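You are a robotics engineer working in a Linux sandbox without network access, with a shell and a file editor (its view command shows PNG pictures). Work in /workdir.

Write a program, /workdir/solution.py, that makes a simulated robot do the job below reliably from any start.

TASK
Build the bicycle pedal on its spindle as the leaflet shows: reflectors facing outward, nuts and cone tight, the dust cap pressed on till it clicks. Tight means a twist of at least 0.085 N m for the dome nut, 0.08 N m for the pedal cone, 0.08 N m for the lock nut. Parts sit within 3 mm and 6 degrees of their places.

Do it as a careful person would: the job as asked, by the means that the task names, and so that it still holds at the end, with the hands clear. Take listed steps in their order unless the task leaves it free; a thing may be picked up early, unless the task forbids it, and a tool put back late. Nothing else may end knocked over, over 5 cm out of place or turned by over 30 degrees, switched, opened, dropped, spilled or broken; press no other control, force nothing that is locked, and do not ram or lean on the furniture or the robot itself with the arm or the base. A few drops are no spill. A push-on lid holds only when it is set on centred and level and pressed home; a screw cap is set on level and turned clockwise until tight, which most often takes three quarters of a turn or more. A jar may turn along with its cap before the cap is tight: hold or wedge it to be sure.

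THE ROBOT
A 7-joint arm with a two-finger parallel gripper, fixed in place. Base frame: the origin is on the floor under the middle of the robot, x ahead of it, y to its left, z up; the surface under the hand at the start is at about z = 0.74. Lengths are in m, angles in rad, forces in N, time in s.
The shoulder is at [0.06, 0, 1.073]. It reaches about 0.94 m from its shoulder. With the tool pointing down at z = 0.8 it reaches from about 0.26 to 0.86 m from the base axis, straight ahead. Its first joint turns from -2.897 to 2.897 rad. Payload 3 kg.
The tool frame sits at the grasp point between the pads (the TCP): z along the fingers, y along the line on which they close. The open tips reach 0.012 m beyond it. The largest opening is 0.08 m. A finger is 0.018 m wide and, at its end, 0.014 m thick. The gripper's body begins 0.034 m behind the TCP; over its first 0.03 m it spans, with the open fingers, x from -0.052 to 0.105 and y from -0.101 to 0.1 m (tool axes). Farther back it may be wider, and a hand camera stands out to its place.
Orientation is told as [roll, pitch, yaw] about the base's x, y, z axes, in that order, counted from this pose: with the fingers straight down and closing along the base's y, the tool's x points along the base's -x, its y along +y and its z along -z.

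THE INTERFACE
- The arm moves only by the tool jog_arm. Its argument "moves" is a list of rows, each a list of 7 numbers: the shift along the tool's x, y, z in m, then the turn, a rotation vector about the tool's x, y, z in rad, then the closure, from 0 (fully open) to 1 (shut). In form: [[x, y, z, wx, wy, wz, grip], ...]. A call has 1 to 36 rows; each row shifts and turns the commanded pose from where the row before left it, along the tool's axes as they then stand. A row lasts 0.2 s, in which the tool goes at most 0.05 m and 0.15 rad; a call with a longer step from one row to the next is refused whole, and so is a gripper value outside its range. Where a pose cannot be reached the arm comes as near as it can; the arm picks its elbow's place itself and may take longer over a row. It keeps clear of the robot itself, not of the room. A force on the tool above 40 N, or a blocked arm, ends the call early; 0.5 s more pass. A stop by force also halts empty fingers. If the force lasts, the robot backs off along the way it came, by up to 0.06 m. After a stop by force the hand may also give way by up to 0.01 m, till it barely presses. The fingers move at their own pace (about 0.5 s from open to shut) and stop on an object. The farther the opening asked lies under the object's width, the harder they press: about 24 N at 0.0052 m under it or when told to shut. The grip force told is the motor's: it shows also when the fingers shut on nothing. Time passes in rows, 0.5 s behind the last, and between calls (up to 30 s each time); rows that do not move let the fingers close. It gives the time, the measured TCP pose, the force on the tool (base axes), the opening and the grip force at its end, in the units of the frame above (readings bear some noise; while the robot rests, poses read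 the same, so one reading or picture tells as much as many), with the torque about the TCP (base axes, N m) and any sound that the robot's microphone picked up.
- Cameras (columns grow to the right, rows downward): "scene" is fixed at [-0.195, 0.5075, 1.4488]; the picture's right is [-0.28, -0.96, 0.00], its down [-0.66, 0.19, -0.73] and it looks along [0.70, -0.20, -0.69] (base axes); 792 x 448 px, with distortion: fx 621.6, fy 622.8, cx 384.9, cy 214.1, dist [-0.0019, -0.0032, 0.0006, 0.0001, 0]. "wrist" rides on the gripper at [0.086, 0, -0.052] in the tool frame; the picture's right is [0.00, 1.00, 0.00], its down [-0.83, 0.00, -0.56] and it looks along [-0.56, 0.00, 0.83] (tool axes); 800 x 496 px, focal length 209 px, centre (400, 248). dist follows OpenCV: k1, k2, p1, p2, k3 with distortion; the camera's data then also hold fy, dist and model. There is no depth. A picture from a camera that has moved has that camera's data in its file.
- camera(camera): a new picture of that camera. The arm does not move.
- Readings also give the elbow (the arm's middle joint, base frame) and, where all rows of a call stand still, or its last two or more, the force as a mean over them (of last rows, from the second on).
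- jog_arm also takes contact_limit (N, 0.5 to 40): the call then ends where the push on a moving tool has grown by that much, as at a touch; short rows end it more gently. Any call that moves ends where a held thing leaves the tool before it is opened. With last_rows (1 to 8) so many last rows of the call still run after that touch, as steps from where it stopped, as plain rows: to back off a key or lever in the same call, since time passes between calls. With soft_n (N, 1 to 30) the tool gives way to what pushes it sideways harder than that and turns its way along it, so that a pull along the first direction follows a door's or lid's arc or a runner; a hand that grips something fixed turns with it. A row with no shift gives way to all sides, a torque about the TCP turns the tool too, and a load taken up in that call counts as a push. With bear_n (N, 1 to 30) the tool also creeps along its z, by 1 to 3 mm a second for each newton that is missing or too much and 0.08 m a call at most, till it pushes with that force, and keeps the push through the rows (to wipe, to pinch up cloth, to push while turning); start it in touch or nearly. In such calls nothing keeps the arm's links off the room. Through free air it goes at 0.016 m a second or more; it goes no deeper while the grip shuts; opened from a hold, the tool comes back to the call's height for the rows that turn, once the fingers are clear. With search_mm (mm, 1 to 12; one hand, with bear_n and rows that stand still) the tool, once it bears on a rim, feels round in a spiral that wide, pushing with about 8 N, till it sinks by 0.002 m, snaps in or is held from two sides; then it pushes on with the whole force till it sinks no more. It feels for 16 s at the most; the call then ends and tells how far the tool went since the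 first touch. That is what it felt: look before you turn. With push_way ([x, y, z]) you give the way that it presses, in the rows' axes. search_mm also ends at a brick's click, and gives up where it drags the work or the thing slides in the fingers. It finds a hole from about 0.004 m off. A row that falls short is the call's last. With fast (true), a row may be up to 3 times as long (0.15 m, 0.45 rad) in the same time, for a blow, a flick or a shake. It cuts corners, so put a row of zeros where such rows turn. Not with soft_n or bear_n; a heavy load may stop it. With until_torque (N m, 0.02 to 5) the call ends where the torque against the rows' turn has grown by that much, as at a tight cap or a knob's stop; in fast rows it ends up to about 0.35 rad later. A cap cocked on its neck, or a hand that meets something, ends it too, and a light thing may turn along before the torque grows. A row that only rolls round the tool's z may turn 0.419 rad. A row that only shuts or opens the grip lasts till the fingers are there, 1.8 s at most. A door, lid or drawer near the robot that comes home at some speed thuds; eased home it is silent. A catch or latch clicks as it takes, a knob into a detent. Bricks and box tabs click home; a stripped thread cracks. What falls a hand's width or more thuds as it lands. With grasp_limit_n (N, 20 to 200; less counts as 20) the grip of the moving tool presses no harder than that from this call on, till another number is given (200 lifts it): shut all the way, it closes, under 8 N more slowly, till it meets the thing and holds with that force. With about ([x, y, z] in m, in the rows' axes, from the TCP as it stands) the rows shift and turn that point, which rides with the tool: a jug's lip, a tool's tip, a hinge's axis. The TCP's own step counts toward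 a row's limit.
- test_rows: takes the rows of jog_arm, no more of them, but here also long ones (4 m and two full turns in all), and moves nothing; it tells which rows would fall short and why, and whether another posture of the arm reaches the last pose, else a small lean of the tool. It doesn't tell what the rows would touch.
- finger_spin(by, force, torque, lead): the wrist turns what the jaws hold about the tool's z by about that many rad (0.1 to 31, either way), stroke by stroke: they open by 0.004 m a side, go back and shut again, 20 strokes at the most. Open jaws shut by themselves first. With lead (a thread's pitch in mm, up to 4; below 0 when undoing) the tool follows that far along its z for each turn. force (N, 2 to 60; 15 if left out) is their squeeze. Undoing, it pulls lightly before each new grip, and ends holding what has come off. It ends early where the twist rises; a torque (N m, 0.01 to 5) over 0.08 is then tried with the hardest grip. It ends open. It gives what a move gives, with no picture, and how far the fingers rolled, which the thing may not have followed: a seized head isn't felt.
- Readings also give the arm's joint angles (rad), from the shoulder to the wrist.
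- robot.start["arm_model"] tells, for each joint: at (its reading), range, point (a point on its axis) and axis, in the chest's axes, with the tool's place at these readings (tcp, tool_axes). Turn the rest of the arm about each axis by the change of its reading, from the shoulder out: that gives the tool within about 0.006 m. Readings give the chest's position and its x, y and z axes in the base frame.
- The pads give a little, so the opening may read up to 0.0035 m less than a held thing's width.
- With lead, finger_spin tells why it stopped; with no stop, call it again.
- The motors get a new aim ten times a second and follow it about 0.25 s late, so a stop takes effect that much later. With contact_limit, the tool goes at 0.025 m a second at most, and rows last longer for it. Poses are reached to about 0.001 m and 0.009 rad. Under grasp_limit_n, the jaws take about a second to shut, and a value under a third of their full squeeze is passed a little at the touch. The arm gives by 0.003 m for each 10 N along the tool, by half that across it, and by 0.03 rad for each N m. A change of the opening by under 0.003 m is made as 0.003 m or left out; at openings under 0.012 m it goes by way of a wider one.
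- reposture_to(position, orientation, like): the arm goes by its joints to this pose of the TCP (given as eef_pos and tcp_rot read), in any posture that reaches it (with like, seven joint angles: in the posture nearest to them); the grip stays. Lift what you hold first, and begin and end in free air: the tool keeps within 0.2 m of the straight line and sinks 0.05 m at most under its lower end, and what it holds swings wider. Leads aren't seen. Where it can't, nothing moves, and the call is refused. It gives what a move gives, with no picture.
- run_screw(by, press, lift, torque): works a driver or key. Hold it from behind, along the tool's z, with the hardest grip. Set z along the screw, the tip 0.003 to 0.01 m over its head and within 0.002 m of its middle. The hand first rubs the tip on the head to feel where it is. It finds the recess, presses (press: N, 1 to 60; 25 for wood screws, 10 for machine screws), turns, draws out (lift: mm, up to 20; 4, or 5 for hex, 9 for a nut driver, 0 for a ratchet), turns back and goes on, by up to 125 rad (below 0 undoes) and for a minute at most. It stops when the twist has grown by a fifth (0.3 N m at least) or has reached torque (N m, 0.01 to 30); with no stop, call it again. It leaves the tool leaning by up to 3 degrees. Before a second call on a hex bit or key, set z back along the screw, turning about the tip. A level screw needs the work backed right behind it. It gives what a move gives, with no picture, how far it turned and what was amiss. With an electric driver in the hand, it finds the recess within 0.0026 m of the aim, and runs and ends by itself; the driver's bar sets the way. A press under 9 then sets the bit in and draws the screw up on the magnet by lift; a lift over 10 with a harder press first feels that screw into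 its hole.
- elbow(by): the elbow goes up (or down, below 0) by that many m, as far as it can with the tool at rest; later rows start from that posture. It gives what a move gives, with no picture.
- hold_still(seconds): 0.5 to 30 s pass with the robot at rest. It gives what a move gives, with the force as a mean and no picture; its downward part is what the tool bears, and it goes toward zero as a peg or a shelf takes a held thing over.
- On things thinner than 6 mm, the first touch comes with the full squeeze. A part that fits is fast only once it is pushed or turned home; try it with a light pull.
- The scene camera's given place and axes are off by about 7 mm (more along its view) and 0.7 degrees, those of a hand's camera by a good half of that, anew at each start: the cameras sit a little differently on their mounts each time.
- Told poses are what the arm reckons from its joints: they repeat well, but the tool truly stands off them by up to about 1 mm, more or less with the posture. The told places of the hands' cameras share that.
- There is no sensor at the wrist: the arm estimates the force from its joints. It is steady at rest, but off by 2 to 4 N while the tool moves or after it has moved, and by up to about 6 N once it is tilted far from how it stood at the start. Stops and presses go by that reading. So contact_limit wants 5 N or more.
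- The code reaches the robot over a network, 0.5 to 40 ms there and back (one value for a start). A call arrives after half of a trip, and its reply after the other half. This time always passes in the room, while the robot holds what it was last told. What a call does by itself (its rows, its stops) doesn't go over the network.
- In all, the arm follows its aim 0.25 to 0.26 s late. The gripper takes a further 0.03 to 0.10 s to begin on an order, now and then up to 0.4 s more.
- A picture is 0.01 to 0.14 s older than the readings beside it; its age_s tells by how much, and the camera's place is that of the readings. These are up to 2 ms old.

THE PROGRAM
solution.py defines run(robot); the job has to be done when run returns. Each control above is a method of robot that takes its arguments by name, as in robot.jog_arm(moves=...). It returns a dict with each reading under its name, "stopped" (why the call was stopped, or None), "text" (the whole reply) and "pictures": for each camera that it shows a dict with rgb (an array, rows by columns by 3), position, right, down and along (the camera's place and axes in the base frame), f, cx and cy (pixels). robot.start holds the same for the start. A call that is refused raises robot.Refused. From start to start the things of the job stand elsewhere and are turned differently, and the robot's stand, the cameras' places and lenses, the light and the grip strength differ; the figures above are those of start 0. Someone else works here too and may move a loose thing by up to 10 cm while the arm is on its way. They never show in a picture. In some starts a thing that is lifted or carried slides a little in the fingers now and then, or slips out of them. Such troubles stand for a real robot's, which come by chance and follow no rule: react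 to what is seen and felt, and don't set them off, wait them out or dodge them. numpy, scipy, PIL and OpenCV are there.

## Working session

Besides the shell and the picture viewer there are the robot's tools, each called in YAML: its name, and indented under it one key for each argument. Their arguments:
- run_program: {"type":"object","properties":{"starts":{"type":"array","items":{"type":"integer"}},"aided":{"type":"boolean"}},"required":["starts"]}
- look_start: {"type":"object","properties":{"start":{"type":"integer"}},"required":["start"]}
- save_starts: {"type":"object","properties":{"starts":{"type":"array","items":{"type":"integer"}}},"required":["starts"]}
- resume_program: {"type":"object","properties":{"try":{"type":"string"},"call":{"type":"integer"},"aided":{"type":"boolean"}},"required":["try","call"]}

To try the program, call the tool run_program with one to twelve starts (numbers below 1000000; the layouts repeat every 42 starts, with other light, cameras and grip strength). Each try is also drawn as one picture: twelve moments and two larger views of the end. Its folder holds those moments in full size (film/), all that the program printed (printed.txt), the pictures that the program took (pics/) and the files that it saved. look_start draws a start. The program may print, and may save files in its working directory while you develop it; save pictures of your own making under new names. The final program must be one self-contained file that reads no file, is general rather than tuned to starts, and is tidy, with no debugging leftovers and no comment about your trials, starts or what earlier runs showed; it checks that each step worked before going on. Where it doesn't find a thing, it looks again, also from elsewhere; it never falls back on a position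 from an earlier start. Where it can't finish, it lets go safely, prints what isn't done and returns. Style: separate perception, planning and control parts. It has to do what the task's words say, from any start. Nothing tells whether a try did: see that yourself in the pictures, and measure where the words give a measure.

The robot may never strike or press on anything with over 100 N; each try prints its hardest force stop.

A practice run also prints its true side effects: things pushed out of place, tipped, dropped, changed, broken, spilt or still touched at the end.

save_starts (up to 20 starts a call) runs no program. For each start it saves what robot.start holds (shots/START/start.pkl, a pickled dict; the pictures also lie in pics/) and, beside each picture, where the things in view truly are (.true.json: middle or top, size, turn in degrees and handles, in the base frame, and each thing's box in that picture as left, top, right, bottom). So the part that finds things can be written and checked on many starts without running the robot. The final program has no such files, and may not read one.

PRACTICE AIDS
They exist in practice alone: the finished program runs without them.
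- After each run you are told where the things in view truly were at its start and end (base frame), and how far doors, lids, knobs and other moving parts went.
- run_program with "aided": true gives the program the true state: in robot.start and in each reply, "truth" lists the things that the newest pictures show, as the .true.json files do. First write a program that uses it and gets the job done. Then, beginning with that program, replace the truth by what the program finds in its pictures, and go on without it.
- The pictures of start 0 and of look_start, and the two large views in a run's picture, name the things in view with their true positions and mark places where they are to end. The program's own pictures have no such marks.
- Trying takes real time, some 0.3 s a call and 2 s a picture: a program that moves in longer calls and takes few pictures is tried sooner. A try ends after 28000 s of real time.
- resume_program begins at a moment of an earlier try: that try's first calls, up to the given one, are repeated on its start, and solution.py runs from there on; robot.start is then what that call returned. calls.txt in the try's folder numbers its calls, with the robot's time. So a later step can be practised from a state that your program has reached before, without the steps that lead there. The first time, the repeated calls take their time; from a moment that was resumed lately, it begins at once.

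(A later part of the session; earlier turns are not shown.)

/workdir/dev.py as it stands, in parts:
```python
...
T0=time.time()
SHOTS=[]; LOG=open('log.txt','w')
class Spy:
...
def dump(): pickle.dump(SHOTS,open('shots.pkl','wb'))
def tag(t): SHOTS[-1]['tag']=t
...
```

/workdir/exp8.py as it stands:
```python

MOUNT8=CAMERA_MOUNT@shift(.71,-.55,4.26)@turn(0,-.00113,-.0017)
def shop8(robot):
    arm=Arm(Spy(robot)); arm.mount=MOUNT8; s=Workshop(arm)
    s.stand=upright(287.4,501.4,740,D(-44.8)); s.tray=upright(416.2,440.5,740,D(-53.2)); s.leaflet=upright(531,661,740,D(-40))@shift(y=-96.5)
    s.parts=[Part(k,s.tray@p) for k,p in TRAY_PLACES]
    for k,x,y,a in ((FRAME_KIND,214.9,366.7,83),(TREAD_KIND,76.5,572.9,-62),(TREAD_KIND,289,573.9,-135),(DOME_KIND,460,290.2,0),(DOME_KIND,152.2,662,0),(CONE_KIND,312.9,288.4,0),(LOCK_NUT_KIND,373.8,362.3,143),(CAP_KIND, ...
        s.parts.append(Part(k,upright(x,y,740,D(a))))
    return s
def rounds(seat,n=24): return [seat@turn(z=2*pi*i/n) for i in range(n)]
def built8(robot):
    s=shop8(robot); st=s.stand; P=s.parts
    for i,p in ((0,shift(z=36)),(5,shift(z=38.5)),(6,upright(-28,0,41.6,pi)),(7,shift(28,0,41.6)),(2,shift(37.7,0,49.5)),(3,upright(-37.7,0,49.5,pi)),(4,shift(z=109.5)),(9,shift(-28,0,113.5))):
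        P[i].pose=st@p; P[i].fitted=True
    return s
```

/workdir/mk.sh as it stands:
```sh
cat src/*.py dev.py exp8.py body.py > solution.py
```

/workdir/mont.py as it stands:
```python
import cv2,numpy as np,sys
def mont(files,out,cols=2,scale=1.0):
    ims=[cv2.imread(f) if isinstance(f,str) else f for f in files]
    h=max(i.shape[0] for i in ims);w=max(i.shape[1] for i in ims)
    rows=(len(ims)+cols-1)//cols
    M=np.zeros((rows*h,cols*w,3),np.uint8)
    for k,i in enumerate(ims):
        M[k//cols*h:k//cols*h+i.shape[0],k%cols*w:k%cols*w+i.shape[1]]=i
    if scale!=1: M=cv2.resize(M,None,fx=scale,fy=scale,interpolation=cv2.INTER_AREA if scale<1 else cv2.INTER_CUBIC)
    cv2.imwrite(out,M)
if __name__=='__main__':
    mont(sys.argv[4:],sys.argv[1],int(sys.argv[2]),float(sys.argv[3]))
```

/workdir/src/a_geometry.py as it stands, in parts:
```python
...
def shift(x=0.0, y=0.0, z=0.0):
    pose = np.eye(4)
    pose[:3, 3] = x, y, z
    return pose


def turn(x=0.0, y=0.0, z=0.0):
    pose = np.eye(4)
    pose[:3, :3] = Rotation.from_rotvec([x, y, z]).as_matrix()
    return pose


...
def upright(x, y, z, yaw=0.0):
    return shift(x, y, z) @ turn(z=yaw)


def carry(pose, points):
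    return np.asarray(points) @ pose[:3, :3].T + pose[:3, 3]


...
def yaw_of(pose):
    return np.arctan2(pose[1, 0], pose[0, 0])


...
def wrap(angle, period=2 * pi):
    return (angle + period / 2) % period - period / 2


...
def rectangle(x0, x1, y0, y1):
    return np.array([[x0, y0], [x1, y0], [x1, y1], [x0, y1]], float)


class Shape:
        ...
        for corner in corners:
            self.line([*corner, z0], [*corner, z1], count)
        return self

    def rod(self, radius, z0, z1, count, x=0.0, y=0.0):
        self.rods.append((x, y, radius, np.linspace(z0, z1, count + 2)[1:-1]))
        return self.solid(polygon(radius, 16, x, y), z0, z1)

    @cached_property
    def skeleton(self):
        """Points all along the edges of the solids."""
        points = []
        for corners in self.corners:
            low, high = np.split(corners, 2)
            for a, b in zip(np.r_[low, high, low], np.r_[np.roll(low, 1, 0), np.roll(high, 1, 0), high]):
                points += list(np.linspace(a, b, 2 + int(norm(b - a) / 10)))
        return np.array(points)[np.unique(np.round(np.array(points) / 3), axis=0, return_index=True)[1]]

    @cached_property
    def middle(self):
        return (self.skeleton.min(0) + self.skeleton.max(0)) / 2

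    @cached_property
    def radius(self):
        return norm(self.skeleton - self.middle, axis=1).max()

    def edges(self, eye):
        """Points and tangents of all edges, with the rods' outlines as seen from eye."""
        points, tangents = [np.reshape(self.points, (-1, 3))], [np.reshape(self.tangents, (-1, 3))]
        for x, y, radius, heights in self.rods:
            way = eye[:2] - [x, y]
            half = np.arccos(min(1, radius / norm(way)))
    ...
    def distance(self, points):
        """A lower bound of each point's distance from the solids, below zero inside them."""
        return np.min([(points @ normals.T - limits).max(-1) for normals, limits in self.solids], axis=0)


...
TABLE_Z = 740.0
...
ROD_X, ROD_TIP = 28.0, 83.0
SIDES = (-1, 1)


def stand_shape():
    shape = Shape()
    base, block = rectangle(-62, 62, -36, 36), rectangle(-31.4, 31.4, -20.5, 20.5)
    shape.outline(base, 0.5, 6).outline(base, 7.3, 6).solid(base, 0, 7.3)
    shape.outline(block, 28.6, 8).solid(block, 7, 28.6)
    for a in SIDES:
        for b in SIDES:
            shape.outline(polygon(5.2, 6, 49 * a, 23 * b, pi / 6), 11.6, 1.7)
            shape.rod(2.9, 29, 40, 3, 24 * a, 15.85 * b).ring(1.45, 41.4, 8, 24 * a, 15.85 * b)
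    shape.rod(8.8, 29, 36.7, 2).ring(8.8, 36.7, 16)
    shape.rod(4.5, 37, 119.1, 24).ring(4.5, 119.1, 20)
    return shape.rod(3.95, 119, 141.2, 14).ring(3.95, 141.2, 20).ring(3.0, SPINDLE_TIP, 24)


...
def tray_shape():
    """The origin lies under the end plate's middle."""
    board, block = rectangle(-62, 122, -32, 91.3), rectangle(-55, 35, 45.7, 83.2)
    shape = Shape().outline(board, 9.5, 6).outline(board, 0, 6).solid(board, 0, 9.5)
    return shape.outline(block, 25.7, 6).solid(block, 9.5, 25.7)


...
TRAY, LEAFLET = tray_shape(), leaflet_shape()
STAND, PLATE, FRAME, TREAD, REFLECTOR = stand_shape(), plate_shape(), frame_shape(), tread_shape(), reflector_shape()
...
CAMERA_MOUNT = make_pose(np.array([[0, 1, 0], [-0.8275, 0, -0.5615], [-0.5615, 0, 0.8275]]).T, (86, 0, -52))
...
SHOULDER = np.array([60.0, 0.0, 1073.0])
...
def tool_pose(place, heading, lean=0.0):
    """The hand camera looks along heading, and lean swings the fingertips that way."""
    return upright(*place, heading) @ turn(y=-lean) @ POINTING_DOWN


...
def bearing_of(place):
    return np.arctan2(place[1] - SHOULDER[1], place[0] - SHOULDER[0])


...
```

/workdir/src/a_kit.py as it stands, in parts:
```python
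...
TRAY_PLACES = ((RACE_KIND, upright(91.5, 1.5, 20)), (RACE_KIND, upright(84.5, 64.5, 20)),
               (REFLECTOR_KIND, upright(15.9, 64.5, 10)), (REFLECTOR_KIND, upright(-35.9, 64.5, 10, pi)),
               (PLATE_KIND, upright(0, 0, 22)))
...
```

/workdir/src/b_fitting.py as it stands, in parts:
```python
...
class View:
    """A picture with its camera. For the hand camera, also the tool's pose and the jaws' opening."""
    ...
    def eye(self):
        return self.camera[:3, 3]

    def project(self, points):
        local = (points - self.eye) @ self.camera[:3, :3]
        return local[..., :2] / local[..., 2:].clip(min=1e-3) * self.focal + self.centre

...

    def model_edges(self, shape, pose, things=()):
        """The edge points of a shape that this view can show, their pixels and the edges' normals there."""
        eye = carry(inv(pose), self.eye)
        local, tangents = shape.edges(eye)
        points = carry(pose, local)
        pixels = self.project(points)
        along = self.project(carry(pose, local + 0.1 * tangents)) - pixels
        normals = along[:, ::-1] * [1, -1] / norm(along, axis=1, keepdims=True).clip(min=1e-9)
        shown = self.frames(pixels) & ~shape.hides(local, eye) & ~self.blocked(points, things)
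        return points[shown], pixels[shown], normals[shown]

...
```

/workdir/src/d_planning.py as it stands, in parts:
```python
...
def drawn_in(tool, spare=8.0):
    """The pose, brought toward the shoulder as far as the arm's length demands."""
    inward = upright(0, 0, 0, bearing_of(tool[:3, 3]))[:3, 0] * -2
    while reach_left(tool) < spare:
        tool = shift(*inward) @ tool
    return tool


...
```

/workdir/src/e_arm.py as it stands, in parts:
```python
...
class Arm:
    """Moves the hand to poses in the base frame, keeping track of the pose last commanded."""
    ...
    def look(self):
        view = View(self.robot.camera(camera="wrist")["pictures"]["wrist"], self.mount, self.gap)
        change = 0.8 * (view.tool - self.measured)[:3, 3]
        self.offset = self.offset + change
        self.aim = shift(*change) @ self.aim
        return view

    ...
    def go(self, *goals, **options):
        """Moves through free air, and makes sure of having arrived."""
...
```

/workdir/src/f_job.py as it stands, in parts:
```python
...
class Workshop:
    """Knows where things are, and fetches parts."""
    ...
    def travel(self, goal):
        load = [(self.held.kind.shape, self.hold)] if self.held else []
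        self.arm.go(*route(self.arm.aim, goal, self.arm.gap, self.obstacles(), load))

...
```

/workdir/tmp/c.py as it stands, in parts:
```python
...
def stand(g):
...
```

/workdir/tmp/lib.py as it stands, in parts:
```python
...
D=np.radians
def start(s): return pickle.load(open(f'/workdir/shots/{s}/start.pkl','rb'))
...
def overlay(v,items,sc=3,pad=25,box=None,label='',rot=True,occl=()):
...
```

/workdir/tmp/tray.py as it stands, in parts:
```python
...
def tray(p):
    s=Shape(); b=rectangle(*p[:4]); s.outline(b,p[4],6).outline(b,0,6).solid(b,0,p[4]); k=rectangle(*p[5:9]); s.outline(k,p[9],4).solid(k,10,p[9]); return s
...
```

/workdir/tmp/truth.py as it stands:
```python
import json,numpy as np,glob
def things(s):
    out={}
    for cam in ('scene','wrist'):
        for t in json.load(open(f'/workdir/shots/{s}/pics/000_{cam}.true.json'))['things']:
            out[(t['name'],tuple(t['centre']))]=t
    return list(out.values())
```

View /workdir/tmp/m1.png

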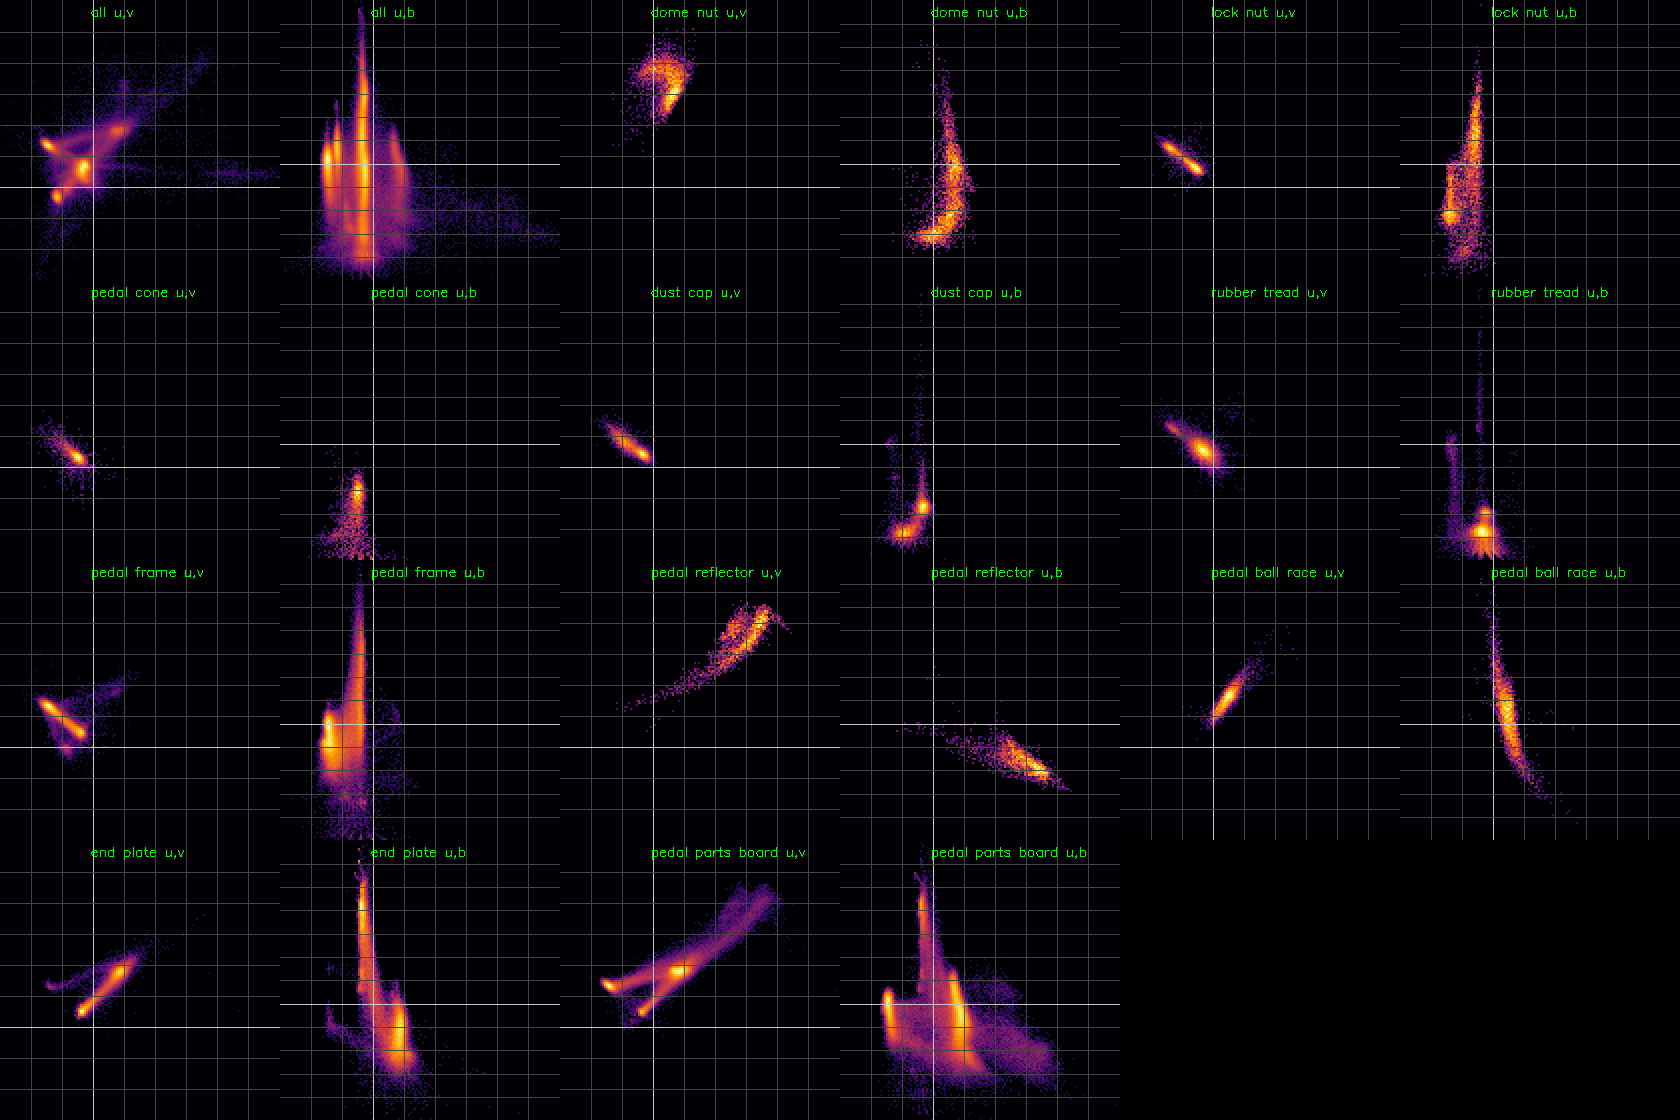

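```bash
cd /workdir && python3 - <<'E'
s=open('src/a_geometry.py').read()
old=s[s.index('    @cached_property\n    def skeleton'):s.index('    @cached_property\n    def middle')]
new='''    @cached_property
    def wireframes(self):
        """For each solid, points all along its edges."""
        frames = []
        for corners in self.corners:
            low, high = np.split(corners, 2)
            ends = zip(np.r_[low, high, low], np.r_[np.roll(low, 1, 0), np.roll(high, 1, 0), high])
            frames.append(np.concatenate([np.linspace(a, b, 2 + int(norm(b - a) / 10)) for a, b in ends]))
        return frames

    @cached_property
    def skeleton(self):
        points = np.concatenate(self.wireframes)
        return points[np.unique(np.round(points / 3), axis=0, return_index=True)[1]]

'''
s=s.replace(old,new); open('src/a_geometry.py','w').write(s)
s=open('src/b_fitting.py').read()
s=s.replace('''    def model_edges(''','''    def silhouettes(self, things):
        """The picture's mask of the hand and the things."""
        mask = np.zeros(self.image.shape[:2], np.uint8)
        for shape, pose in [*self.hand, *things]:
            for points in shape.wireframes:
                points = carry(pose, points)
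                points = points[(points - self.eye) @ self.camera[:3, 2] > 2]
                if len(points) > 2:
                    cv2.fillConvexPoly(mask, cv2.convexHull(self.project(points).round().astype(np.int32)), 1)
        return cv2.dilate(mask, np.ones((5, 5)))

    def model_edges(''')
open('src/b_fitting.py','w').write(s)
E
cat > src/c_search.py <<'E'


TABLE_RGB = np.array([101, 130, 110], np.float32)
SOFTNESS = (0.05, 0.05, 0.12)
# Ranges of redness, yellowness and brightness, in a picture that is balanced on the green of the table.
COLOURS = {
    "table": [((-0.34, -0.14), (0.07, 0.27), (0.4, 1.7))],
    "steel": [((-0.11, 0.07), (-0.07, 0.11), (0.76, 9))],
    "black": [((-0.25, 0.15), (-0.07, 0.25), (-1, 0.38)), ((-0.11, 0.08), (-0.06, 0.11), (-1, 0.8))],
    "blue": [((-0.2, -0.03), (-0.28, -0.06), (0.2, 0.9))],
    "wood": [((0.13, 0.37), (0.16, 0.44), (0.35, 1.7))],
    "brass": [((-0.08, 0.33), (0.4, 1.0), (0.2, 9))],
    "pale brass": [((0.02, 0.2), (0.06, 0.33), (0.8, 9))],
    "orange": [((0.38, 1.5), (0.3, 1.2), (0.2, 9))],
}


def table_rgb(views):
    pixels = np.concatenate([view.image[::3, ::3].reshape(-1, 3) for view in views])
    red, green, blue = (pixels + 4).T
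    greenish = pixels[(green > 1.13 * red) & (green > 1.1 * blue)]
    return np.median(greenish, axis=0) if len(greenish) > 100 else TABLE_RGB


def colour_map(image, colour):
    """How surely each pixel of a balanced picture has that colour (0 to 1)."""
    red, green, blue = cv2.split(image)
    level = (red + green + blue) / 3
    features = (red - green) / (level + 12), (green - blue) / (level + 12), level / float(TABLE_RGB.mean())
    return np.max([np.min([np.minimum(value - low, high - value) / soft + 0.5
                           for value, (low, high), soft in zip(features, ranges, SOFTNESS)], axis=0)
                   for ranges in COLOURS[colour]], axis=0).clip(0, 1)


def grid(centre, radius, step):
    span = np.arange(-radius, radius + step / 2, step)
    return np.stack([*np.meshgrid(span, span, indexing="ij"), np.zeros((len(span),) * 2)], -1) + centre


class Evidence:
    """Views that are asked together which colour a point in the room has. Screens are left out of them."""

    def __init__(self, views, screens=()):
        self.views = views
        self.clear = [1 - view.silhouettes(screens).astype(np.float32) for view in views]
        greens = {mounted: table_rgb([view for view in views if bool(view.hand) == mounted])
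                  for mounted in {bool(view.hand) for view in views}}
        self.images = [view.image * (TABLE_RGB / greens[bool(view.hand)]) for view in views]
        self.maps = {}

    def readings(self, colour, points):
        """For each view, how surely a table of points has the colour, and how well the view shows them."""
        if colour not in self.maps:
            self.maps[colour] = [np.dstack([colour_map(image, colour) * clear, clear])
                                 for image, clear in zip(self.images, self.clear)]
        points = points.astype(np.float32)
        for view, layers in zip(self.views, self.maps[colour]):
            local = cv2.transform(points, inv(view.camera)[:3])
            depth = local[..., 2].clip(min=1)
            columns, rows = (local[..., i] / depth * float(view.focal[i]) + float(view.centre[i]) for i in (0, 1))
            sure, shown = cv2.split(cv2.remap(layers, columns, rows, cv2.INTER_LINEAR))
            yield sure, shown, float(view.focal[0]) / depth.clip(min=150)

    def share(self, colour, points):
        """The share of the views that show the points in the colour; sharper views count more."""
        total, weight = 0, 0.05
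        for sure, shown, sharpness in self.readings(colour, points):
            total, weight = total + sure * sharpness, weight + shown * sharpness
        return total / weight

    def peaks(self, colour, centre, radius, size, least):
        """Places on the level of centre where a patch of about that size has the colour, the surest first."""
        points = grid(centre, radius, size / 4)
        level = cv2.GaussianBlur(self.share(colour, points) ** 2, (0, 0), 1.2)
        found = (level == cv2.dilate(level, np.ones((7, 7)))) & (level > least)
        return points[found][np.argsort(-level[found])]

    def match(self, pattern, poses):
        """How well a pattern of (points, colour, weight) fits at each of the poses."""
        return sum(weight * (self.share(colour, points @ poses[:, :3, :3].swapaxes(1, 2) + poses[:, None, :3, 3])
                             ** 2).mean(1) for points, colour, weight in pattern)

    def search(self, pattern, centre, radius, yaws, rounds=3):
        """The best upright pose of a pattern near centre, and its match."""
        yaws, step = np.array(yaws, float), radius / 3
        spread = np.ptp(yaws) / max(len(yaws) - 1, 1)
        for _ in range(rounds):
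            places = grid(centre, radius, step).reshape(-1, 3)
            poses = np.repeat([turn(z=yaw) for yaw in yaws], len(places), axis=0)
            poses[:, :3, 3] = np.tile(places, (len(yaws), 1))
            scores = self.match(pattern, poses)
            best = poses[scores.argmax()]
            centre, radius, step, spread = best[:3, 3], step, step / 2, spread / 2
            yaws = np.unique(yaw_of(best) + spread * np.arange(-2, 3))
        return best, scores.max()


def thinned(points, count):
    return points[np.random.default_rng(0).permutation(len(points))[:count]]


def probes(shape, pose, near, far, count=70, tops_only=False):
    """Points over the ground whose distance from a shape lies in a range; inside, it is below zero."""
    corners = carry(pose, shape.skeleton)
    low, high = corners.min(0) - max(far, 0), corners.max(0) + max(far, 0)
    points = np.random.default_rng(0).uniform(np.r_[low[:2], max(low[2], 0)], high, (40000, 3))
    distances = shape.distance(carry(inv(pose), points))
    points = points[(distances > near) & (distances < far)]
    if tops_only:
        points = points[shape.distance(carry(inv(pose), points + [0, 0, 2.5])) > 0]
    return points[:count]


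def rim(corners, margin, z=0.0, count=12):
    """Points round a rectangle, a margin outside it."""
    corners = corners + margin * np.sign(corners - corners.mean(0))
    points = np.concatenate([np.linspace(a, b, count, endpoint=False) for a, b in zip(corners, np.roll(corners, 1, 0))])
    return np.c_[points, np.full(len(points), z)]


def stand_pattern():
    return [(probes(STAND, np.eye(4), -2, -0.5, tops_only=True), "blue", 0.5), (rim(STAND_BASE, -5, 7), "blue", 0.5),
            (rim(STAND_BASE, 8), "blue", -1.0), (rim(STAND_BASE, 12), "table", 0.3)]


def tray_pattern():
    pattern = [(rim(TRAY_BOARD, -7, 9.5), "wood", 0.7), (rim(TRAY_BOARD, 8), "wood", -0.7)]
    for kind, place in TRAY_PLACES[2:]:
        pattern.append((probes(kind.shape, place, -9, -0.5, 30), kind.colour, 0.3))
    return pattern


def leaflet_pattern():
    across, up = np.meshgrid(np.linspace(-202, 202, 16), [0.03, 0.2, 0.5, 0.8, 0.97])
    sheet = np.c_[across.ravel(), 165 * up.ravel(), 265 * up.ravel()]
    front = np.c_[across[0], np.full(16, -10), np.zeros(16)]
    sides = np.array([[222 * side, y, 0] for side in SIDES for y in (-10, 0, 10, 20)])
    return [(sheet, "steel", 0.3), (sheet[:16], "steel", 0.3), (sheet, "table", -1.0), (sheet[:16], "table", -0.5),
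            (front, "table", 0.4), (sides, "table", 0.3)]


STAND_PATTERN, TRAY_PATTERN, LEAFLET_PATTERN = stand_pattern(), tray_pattern(), leaflet_pattern()


def best_of(results):
    return max(results, key=lambda result: result[-1], default=(None, 0.0))


def on_table(point):
    return np.array([point[0], point[1], TABLE_Z])


def find_tray(evidence, centre, radius):
    seeds = evidence.peaks("wood", on_table(centre) + [0, 0, 10], radius, 80, 0.1)[:8]
    return best_of(evidence.search(TRAY_PATTERN, on_table(seed), 75, np.arange(24) * pi / 12, 4) for seed in seeds)


def find_stand(evidence, tray):
    seeds = evidence.peaks("blue", on_table(tray[:3, 3]) + [0, 0, 12], 330, 50, 0.05)[:5]
    return best_of(evidence.search(STAND_PATTERN, on_table(seed), 30, np.arange(12) * pi / 12, 4) for seed in seeds)


def find_leaflet(evidence, stand):
    """The leaflet stands behind the work and faces the robot."""
    yaws = bearing_of(stand[:3, 3]) - pi / 2 + np.arange(-9, 10) * pi / 18
    seeds = grid(stand[:3, 3], 280, 140).reshape(-1, 3)
    rough = sorted((evidence.search(LEAFLET_PATTERN, seed, 60, yaws, 1) for seed in seeds), key=lambda pair: -pair[1])
    return best_of(evidence.search(LEAFLET_PATTERN, pose[:3, 3], 45, yaw_of(pose) + np.arange(-2, 3) * 0.08, 4)
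                   for pose, _ in rough[:3])
E
python3 - <<'E'
s=open('/workdir/src/a_geometry.py').read()
s=s.replace("SIDES = (-1, 1)\n","SIDES = (-1, 1)\nSTAND_BASE, TRAY_BOARD = rectangle(-62, 62, -36, 36), rectangle(-62, 122, -32, 91.3)\n")
s=s.replace("base, block = rectangle(-62, 62, -36, 36), ","base, block = STAND_BASE, ").replace("board, block = rectangle(-62, 122, -32, 91.3), ","board, block = TRAY_BOARD, ")
open('/workdir/src/a_geometry.py','w').write(s)
E
cat > tmp/s1.py <<'E'
exec(open('tmp/lib.py').read())
import time
ims=[]
for s in (range(44) if len(sys.argv)<2 else map(int,sys.argv[1].split(','))):
    d=start(s); t0=time.time()
    V=[View(d['pictures']['scene']),View(d['pictures']['wrist'],CAMERA_MOUNT,80)]
    E=Evidence(V); tray,a=find_tray(E,[0,0],900); stand,b=find_stand(E,tray); lf,c=find_leaflet(E,stand)
    pl=[t for t in things(s) if t['name']=='end plate'][0]
    print(s,'tray err',(tray[:2,3]-1000*np.array(pl['centre'][:2])).round(),'%.0f'%np.degrees(wrap(yaw_of(tray)-D(pl['yaw']))),'scores %.2f %.2f %.2f'%(a,b,c),'stand in tray',(inv(tray)@stand)[:2,3].round(),'leaf in stand dist %.0f'%norm((lf-stand)[:2,3]),'%.1fs'%(time.time()-t0))
    ims.append(cv2.resize(overlay(V[0],[(TRAY,tray),(STAND,stand),(LEAFLET,lf)],1,box=(0,0,792,448),rot=False,label=str(s)),None,fx=.42,fy=.42,interpolation=cv2.INTER_AREA))
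mont(ims[:30],'tmp/m1.png',5)
E
python3 tmp/s1.py
```

```text
0 tray err [ 0. -1.] 0 scores 0.97 0.68 1.10 stand in tray [-183.   13.] leaf in stand dist 187 0.3s
1 tray err [-6.  2.] -2 scores 0.95 0.85 1.05 stand in tray [-174.    8.] leaf in stand dist 175 0.3s
2 tray err [98.  9.] 179 scores 0.49 0.88 1.02 stand in tray [222.  57.] leaf in stand dist 238 0.3s
3 tray err [-1.  5.] -1 scores 0.66 0.64 0.85 stand in tray [-164.   56.] leaf in stand dist 272 0.3s
4 tray err [ 4. -2.] 1 scores 0.86 0.76 1.12 stand in tray [-157.   48.] leaf in stand dist 210 0.3s
5 tray err [-18.   8.] 2 scores 0.78 0.66 1.01 stand in tray [-144.  -31.] leaf in stand dist 221 0.3s
6 tray err [-17. -18.] 2 scores 0.67 0.71 1.05 stand in tray [-133.   -6.] leaf in stand dist 212 0.3s
7 tray err [1. 1.] -1 scores 0.82 0.91 1.09 stand in tray [ -81. -111.] leaf in stand dist 241 0.3s
8 tray err [2. 5.] -1 scores 1.06 0.86 1.14 stand in tray [-122.  -74.] leaf in stand dist 198 0.3s
9 tray err [-1. 10.] -5 scores 0.84 0.89 1.13 stand in tray [-134.  -65.] leaf in stand dist 194 0.3s
10 tray err [ 10. -16.] -2 scores 0.65 0.78 0.92 stand in tray [-167.  -13.] leaf in stand dist 136 0.3s
11 tray err [ 3. -3.] -1 scores 0.92 0.89 1.15 stand in tray [-187.    9.] leaf in stand dist 177 0.3s
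12 tray err [-2. 12.] -2 scores 0.81 0.99 1.13 stand in tray [-167.  -13.] leaf in stand dist 188 0.3s
13 tray err [-4.  4.] -1 scores 0.81 0.73 1.04 stand in tray [-155.   54.] leaf in stand dist 226 0.3s
14 tray err [-5.  1.] 2 scores 0.94 0.70 1.06 stand in tray [-176.   34.] leaf in stand dist 246 0.3s
15 tray err [  5. -10.] -10 scores 0.50 0.61 0.88 stand in tray [-157.   -2.] leaf in stand dist 266 0.3s
16 tray err [10.  6.] 1 scores 0.92 0.82 0.97 stand in tray [-129.   -0.] leaf in stand dist 243 0.3s
17 tray err [-3.  1.] -1 scores 0.83 0.78 1.13 stand in tray [-121.  -74.] leaf in stand dist 206 0.3s
18 tray err [1. 1.] -2 scores 0.88 0.82 1.06 stand in tray [-163.   66.] leaf in stand dist 195 0.3s
19 tray err [2. 5.] -2 scores 0.81 0.83 1.11 stand in tray [-135.   69.] leaf in stand dist 237 0.3s
20 tray err [  1. -34.] -0 scores 0.48 0.73 0.87 stand in tray [-187.   -8.] leaf in stand dist 194 0.3s
21 tray err [90.  9.] -179 scores 0.48 0.83 1.06 stand in tray [183. 123.] leaf in stand dist 243 0.3s
22 tray err [0. 6.] -3 scores 0.87 0.78 1.12 stand in tray [-177.  -49.] leaf in stand dist 232 0.3s
23 tray err [4. 2.] 1 scores 0.77 0.71 1.02 stand in tray [-185.   18.] leaf in stand dist 238 0.3s
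24 tray err [-1. -3.] -0 scores 0.94 0.85 1.08 stand in tray [-168.   57.] leaf in stand dist 216 0.3s
25 tray err [-3.  4.] -1 scores 0.89 0.95 0.98 stand in tray [-153.  -46.] leaf in stand dist 225 0.3s
26 tray err [ 5. -0.] 0 scores 0.76 0.74 1.08 stand in tray [-149.   18.] leaf in stand dist 205 0.3s
27 tray err [-1. -1.] 0 scores 0.73 0.67 1.06 stand in tray [-151.   -4.] leaf in stand dist 229 0.4s
28 tray err [  3. -12.] -2 scores 0.78 0.81 1.06 stand in tray [-130.  -19.] leaf in stand dist 230 0.3s
29 tray err [9. 9.] -2 scores 0.98 0.73 1.07 stand in tray [-156.   23.] leaf in stand dist 229 0.3s
30 tray err [-3.  8.] -2 scores 0.62 0.69 1.03 stand in tray [-146.   -6.] leaf in stand dist 203 0.3s
31 tray err [-3. -3.] 2 scores 0.93 0.85 0.98 stand in tray [-147.   75.] leaf in stand dist 211 0.3s
32 tray err [-11.  28.] -1 scores 0.71 0.70 1.02 stand in tray [-168.  -38.] leaf in stand dist 229 0.3s
33 tray err [ 6. -6.] 2 scores 0.90 0.95 1.08 stand in tray [-144.   31.] leaf in stand dist 239 0.3s
34 tray err [-2. -9.] 0 scores 0.99 0.74 1.08 stand in tray [-187.   34.] leaf in stand dist 273 0.3s
35 tray err [0. 2.] -1 scores 1.04 0.87 1.03 stand in tray [-163.  -15.] leaf in stand dist 120 0.3s
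36 tray err [  4. -13.] 0 scores 0.68 0.55 0.86 stand in tray [-99. 145.] leaf in stand dist 192 0.3s
37 tray err [4. 1.] 3 scores 0.56 0.80 1.08 stand in tray [-171.   34.] leaf in stand dist 277 0.3s
38 tray err [5. 0.] 4 scores 0.69 0.72 1.08 stand in tray [-184.   40.] leaf in stand dist 203 0.3s
39 tray err [-22.   9.] 0 scores 0.62 0.72 0.90 stand in tray [-153.   -2.] leaf in stand dist 229 0.3s
40 tray err [  1. -13.] -2 scores 0.79 0.53 1.07 stand in tray [-169.  -19.] leaf in stand dist 222 0.3s
41 tray err [-7.  3.] 1 scores 0.80 0.71 1.01 stand in tray [-186.   95.] leaf in stand dist 222 0.3s
42 tray err [-9. -1.] 2 scores 0.73 0.68 1.09 stand in tray [-174.   22.] leaf in stand dist 182 0.4s
43 tray err [-437.  476.] 176 scores 0.43 0.66 0.95 stand in tray [-471.  -26.] leaf in stand dist 171 0.4s
```

```bash
cd /workdir && cat > tmp/s1.py <<'E'
exec(open('tmp/lib.py').read())
import time
for s in (range(44) if len(sys.argv)<2 else map(int,sys.argv[1].split(','))):
    d=start(s); out=[]
    pl=[t for t in things(s) if t['name']=='end plate'][0]; c=1000*np.array(pl['centre'])
    for v in [View(d['pictures']['scene']),View(d['pictures']['wrist'],CAMERA_MOUNT,80)]:
        E=Evidence([v]); R=[E.search(TRAY_PATTERN,on_table(seed),75,np.arange(24)*pi/12,4) for seed in E.peaks('wood',[0,0,750],900,80,.1)[:8]]
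        good=[r for r in R if norm(r[0][:2,3]-c[:2])<45]; bad=[r for r in R if norm(r[0][:2,3]-c[:2])>=45]
        g=best_of(good); b=best_of(bad)
        st=find_stand(E,g[0])[1] if good else 0
        out.append('good %.2f (%s) bad %.2f stand %.2f'%(g[1],'%.0f'%norm(g[0][:2,3]-c[:2]) if good else '-',b[1],st))
    print(s,' | '.join(out))
E
python3 tmp/s1.py
```

```text
0 good 1.02 (3) bad 0.43 stand 0.76 | good 0.84 (5) bad 0.33 stand 0.71
1 good 1.15 (6) bad 0.42 stand 1.00 | good 0.78 (8) bad 0.39 stand 0.76
2 good 1.14 (15) bad 0.32 stand 0.93 | good 0.60 (11) bad 0.36 stand 0.47
3 good 0.93 (22) bad 0.24 stand 0.93 | good 1.02 (9) bad 0.27 stand 0.97
4 good 0.93 (17) bad 0.26 stand 0.90 | good 0.97 (4) bad 0.29 stand 0.94
5 good 1.10 (20) bad 0.29 stand 0.92 | good 0.76 (4) bad 0.42 stand 0.74
6 good 1.16 (24) bad 0.29 stand 0.94 | good 0.86 (9) bad 0.32 stand 0.70
7 good 1.10 (2) bad 0.46 stand 0.98 | good 0.82 (7) bad 0.34 stand 0.84
8 good 1.10 (5) bad 0.35 stand 0.87 | good 1.05 (5) bad 0.35 stand 0.97
9 good 0.90 (8) bad 0.39 stand 0.87 | good 1.02 (6) bad 0.31 stand 0.84
10 good 1.05 (23) bad 0.38 stand 0.97 | good 0.79 (2) bad 0.29 stand 0.81
11 good 0.99 (3) bad 0.29 stand 0.94 | good 0.92 (9) bad 0.26 stand 0.87
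12 good 0.96 (17) bad 0.30 stand 0.94 | good 1.01 (9) bad 0.20 stand 0.66
13 good 1.06 (7) bad 0.35 stand 0.96 | good 0.59 (10) bad 0.37 stand 0.60
14 good 1.08 (8) bad 0.30 stand 0.86 | good 0.83 (2) bad 0.31 stand 0.81
15 good 1.06 (21) bad 0.25 stand 0.93 | good 1.01 (5) bad 0.41 stand 0.83
16 good 1.06 (16) bad 0.26 stand 0.93 | good 0.88 (2) bad 0.21 stand 0.85
17 good 1.03 (10) bad 0.42 stand 0.90 | good 1.08 (7) bad 0.23 stand 1.00
18 good 1.05 (8) bad 0.33 stand 0.92 | good 0.85 (2) bad 0.37 stand 0.74
19 good 1.02 (13) bad 0.27 stand 0.92 | good 0.90 (2) bad 0.28 stand 0.86
20 good 0.00 (-) bad 0.83 stand 0.00 | good 0.79 (4) bad 0.38 stand 0.77
21 good 1.02 (10) bad 0.27 stand 0.89 | good 0.69 (10) bad 0.39 stand 0.70
22 good 1.01 (7) bad 0.33 stand 0.90 | good 0.90 (6) bad 0.34 stand 0.86
23 good 0.95 (8) bad 0.44 stand 0.88 | good 0.72 (14) bad 0.38 stand 0.64
24 good 1.00 (5) bad 0.33 stand 0.86 | good 1.02 (6) bad 0.33 stand 0.98
25 good 1.13 (5) bad 0.34 stand 1.00 | good 0.83 (13) bad 0.28 stand 1.01
26 good 0.81 (1) bad 0.34 stand 0.79 | good 0.75 (15) bad 0.38 stand 0.76
27 good 0.93 (14) bad 0.27 stand 0.91 | good 0.90 (2) bad 0.40 stand 0.92
28 good 0.86 (13) bad 0.23 stand 0.90 | good 0.29 (13) bad 0.35 stand 0.61
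29 good 1.08 (14) bad 0.29 stand 0.89 | good 0.72 (9) bad 0.36 stand 0.55
30 good 1.00 (16) bad 0.32 stand 0.95 | good 1.01 (8) bad 0.24 stand 1.02
31 good 0.92 (9) bad 0.25 stand 0.90 | good 1.15 (4) bad 0.34 stand 1.00
32 good 0.90 (26) bad 0.35 stand 0.94 | good 0.71 (12) bad 0.39 stand 0.71
33 good 1.01 (16) bad 0.23 stand 0.96 | good 0.63 (9) bad 0.27 stand 0.24
34 good 1.10 (9) bad 0.34 stand 0.89 | good 0.70 (9) bad 0.38 stand 0.58
35 good 1.13 (6) bad 0.39 stand 0.98 | good 1.01 (4) bad 0.23 stand 0.88
36 good 1.09 (15) bad 0.32 stand 0.78 | good 0.64 (7) bad 0.36 stand 0.64
37 good 1.02 (24) bad 0.33 stand 0.91 | good 1.01 (12) bad 0.33 stand 1.03
38 good 0.94 (21) bad 0.29 stand 0.92 | good 0.92 (4) bad 0.29 stand 0.77
39 good 0.98 (26) bad 0.26 stand 0.88 | good 0.78 (5) bad 0.33 stand 0.82
40 good 1.00 (23) bad 0.35 stand 0.76 | good 0.70 (14) bad 0.40 stand 0.52
41 good 1.13 (16) bad 0.30 stand 0.93 | good 0.78 (1) bad 0.37 stand 0.60
42 good 1.03 (5) bad 0.24 stand 0.77 | good 0.91 (12) bad 0.25 stand 0.84
43 good 0.94 (14) bad 0.45 stand 0.85 | good 0.89 (3) bad 0.28 stand 0.86
```

```bash
cd /workdir && cp src/f_job.py tmp/f_job_proto.py && cat > body.py <<'E'
LOOKOUT_Z=1065.
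def lookout(place,back=0.,aside=0.,twist=0.):
    bearing=bearing_of(place)
    spot=carry(upright(place[0],place[1],LOOKOUT_Z,bearing),[-back,aside,0])
    return drawn_in(tool_pose(spot,bearing+twist))
def run(robot):
    arm=Arm(Spy(robot)); s=Workshop(arm)
    try:
        for view in (View(robot.start['pictures']['scene']),View(robot.start['pictures']['wrist'],arm.mount,arm.gap)):
            E=Evidence([view]); tray,a=find_tray(E,SHOULDER,900)
            if a>.55:
                stand,b=find_stand(E,tray)
                if b>.45: break
        V=[]
        side=np.sign(wrap(bearing_of(arm.aim[:3,3])-bearing_of(stand[:3,3])))
        arm.go(shift(z=max(0,LOOKOUT_Z-arm.aim[2,3]))@arm.aim)
        for aside in (side,-side):
            arm.go(lookout(stand[:3,3],60,130*aside)); V.append(arm.look()); tag('high')
        E=Evidence(V); s.tray,a=find_tray(E,tray[:3,3],150); s.stand,b=find_stand(E,s.tray); s.leaflet,c=find_leaflet(E,s.stand)
        out='%.2f %.2f %.2f'%(a,b,c)
        bearing=bearing_of(s.stand[:3,3])
        def side_view(k):
            spot=s.stand[:3,3]+carry(turn(z=yaw_of(s.leaflet)),[270*k,-20,190])
            t=drawn_in(tool_pose(spot,bearing_of(spot)))
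            if norm(t[:2,3])<330: t=shift(*((330/norm(t[:2,3])-1)*t[:2,3]))@t
            s.travel(t); V.append(arm.look()); tag('side')
        side_view(side)
        for i,tw in enumerate(np.radians([-100,-45,10,65,120,180])):
            s.travel(drawn_in(tool_pose(s.stand[:3,3]+[0,0,170],bearing+tw)@shift(x=-15))); V.append(arm.look()); tag('ring')
        side_view(-side)
        SHOTS[0]['found']=(s.tray,s.stand,s.leaflet)
        print(out,arm.reading['time'],round(time.time()-T0))
    finally: dump()
E
sh mk.sh
```

```text
(no output)
```

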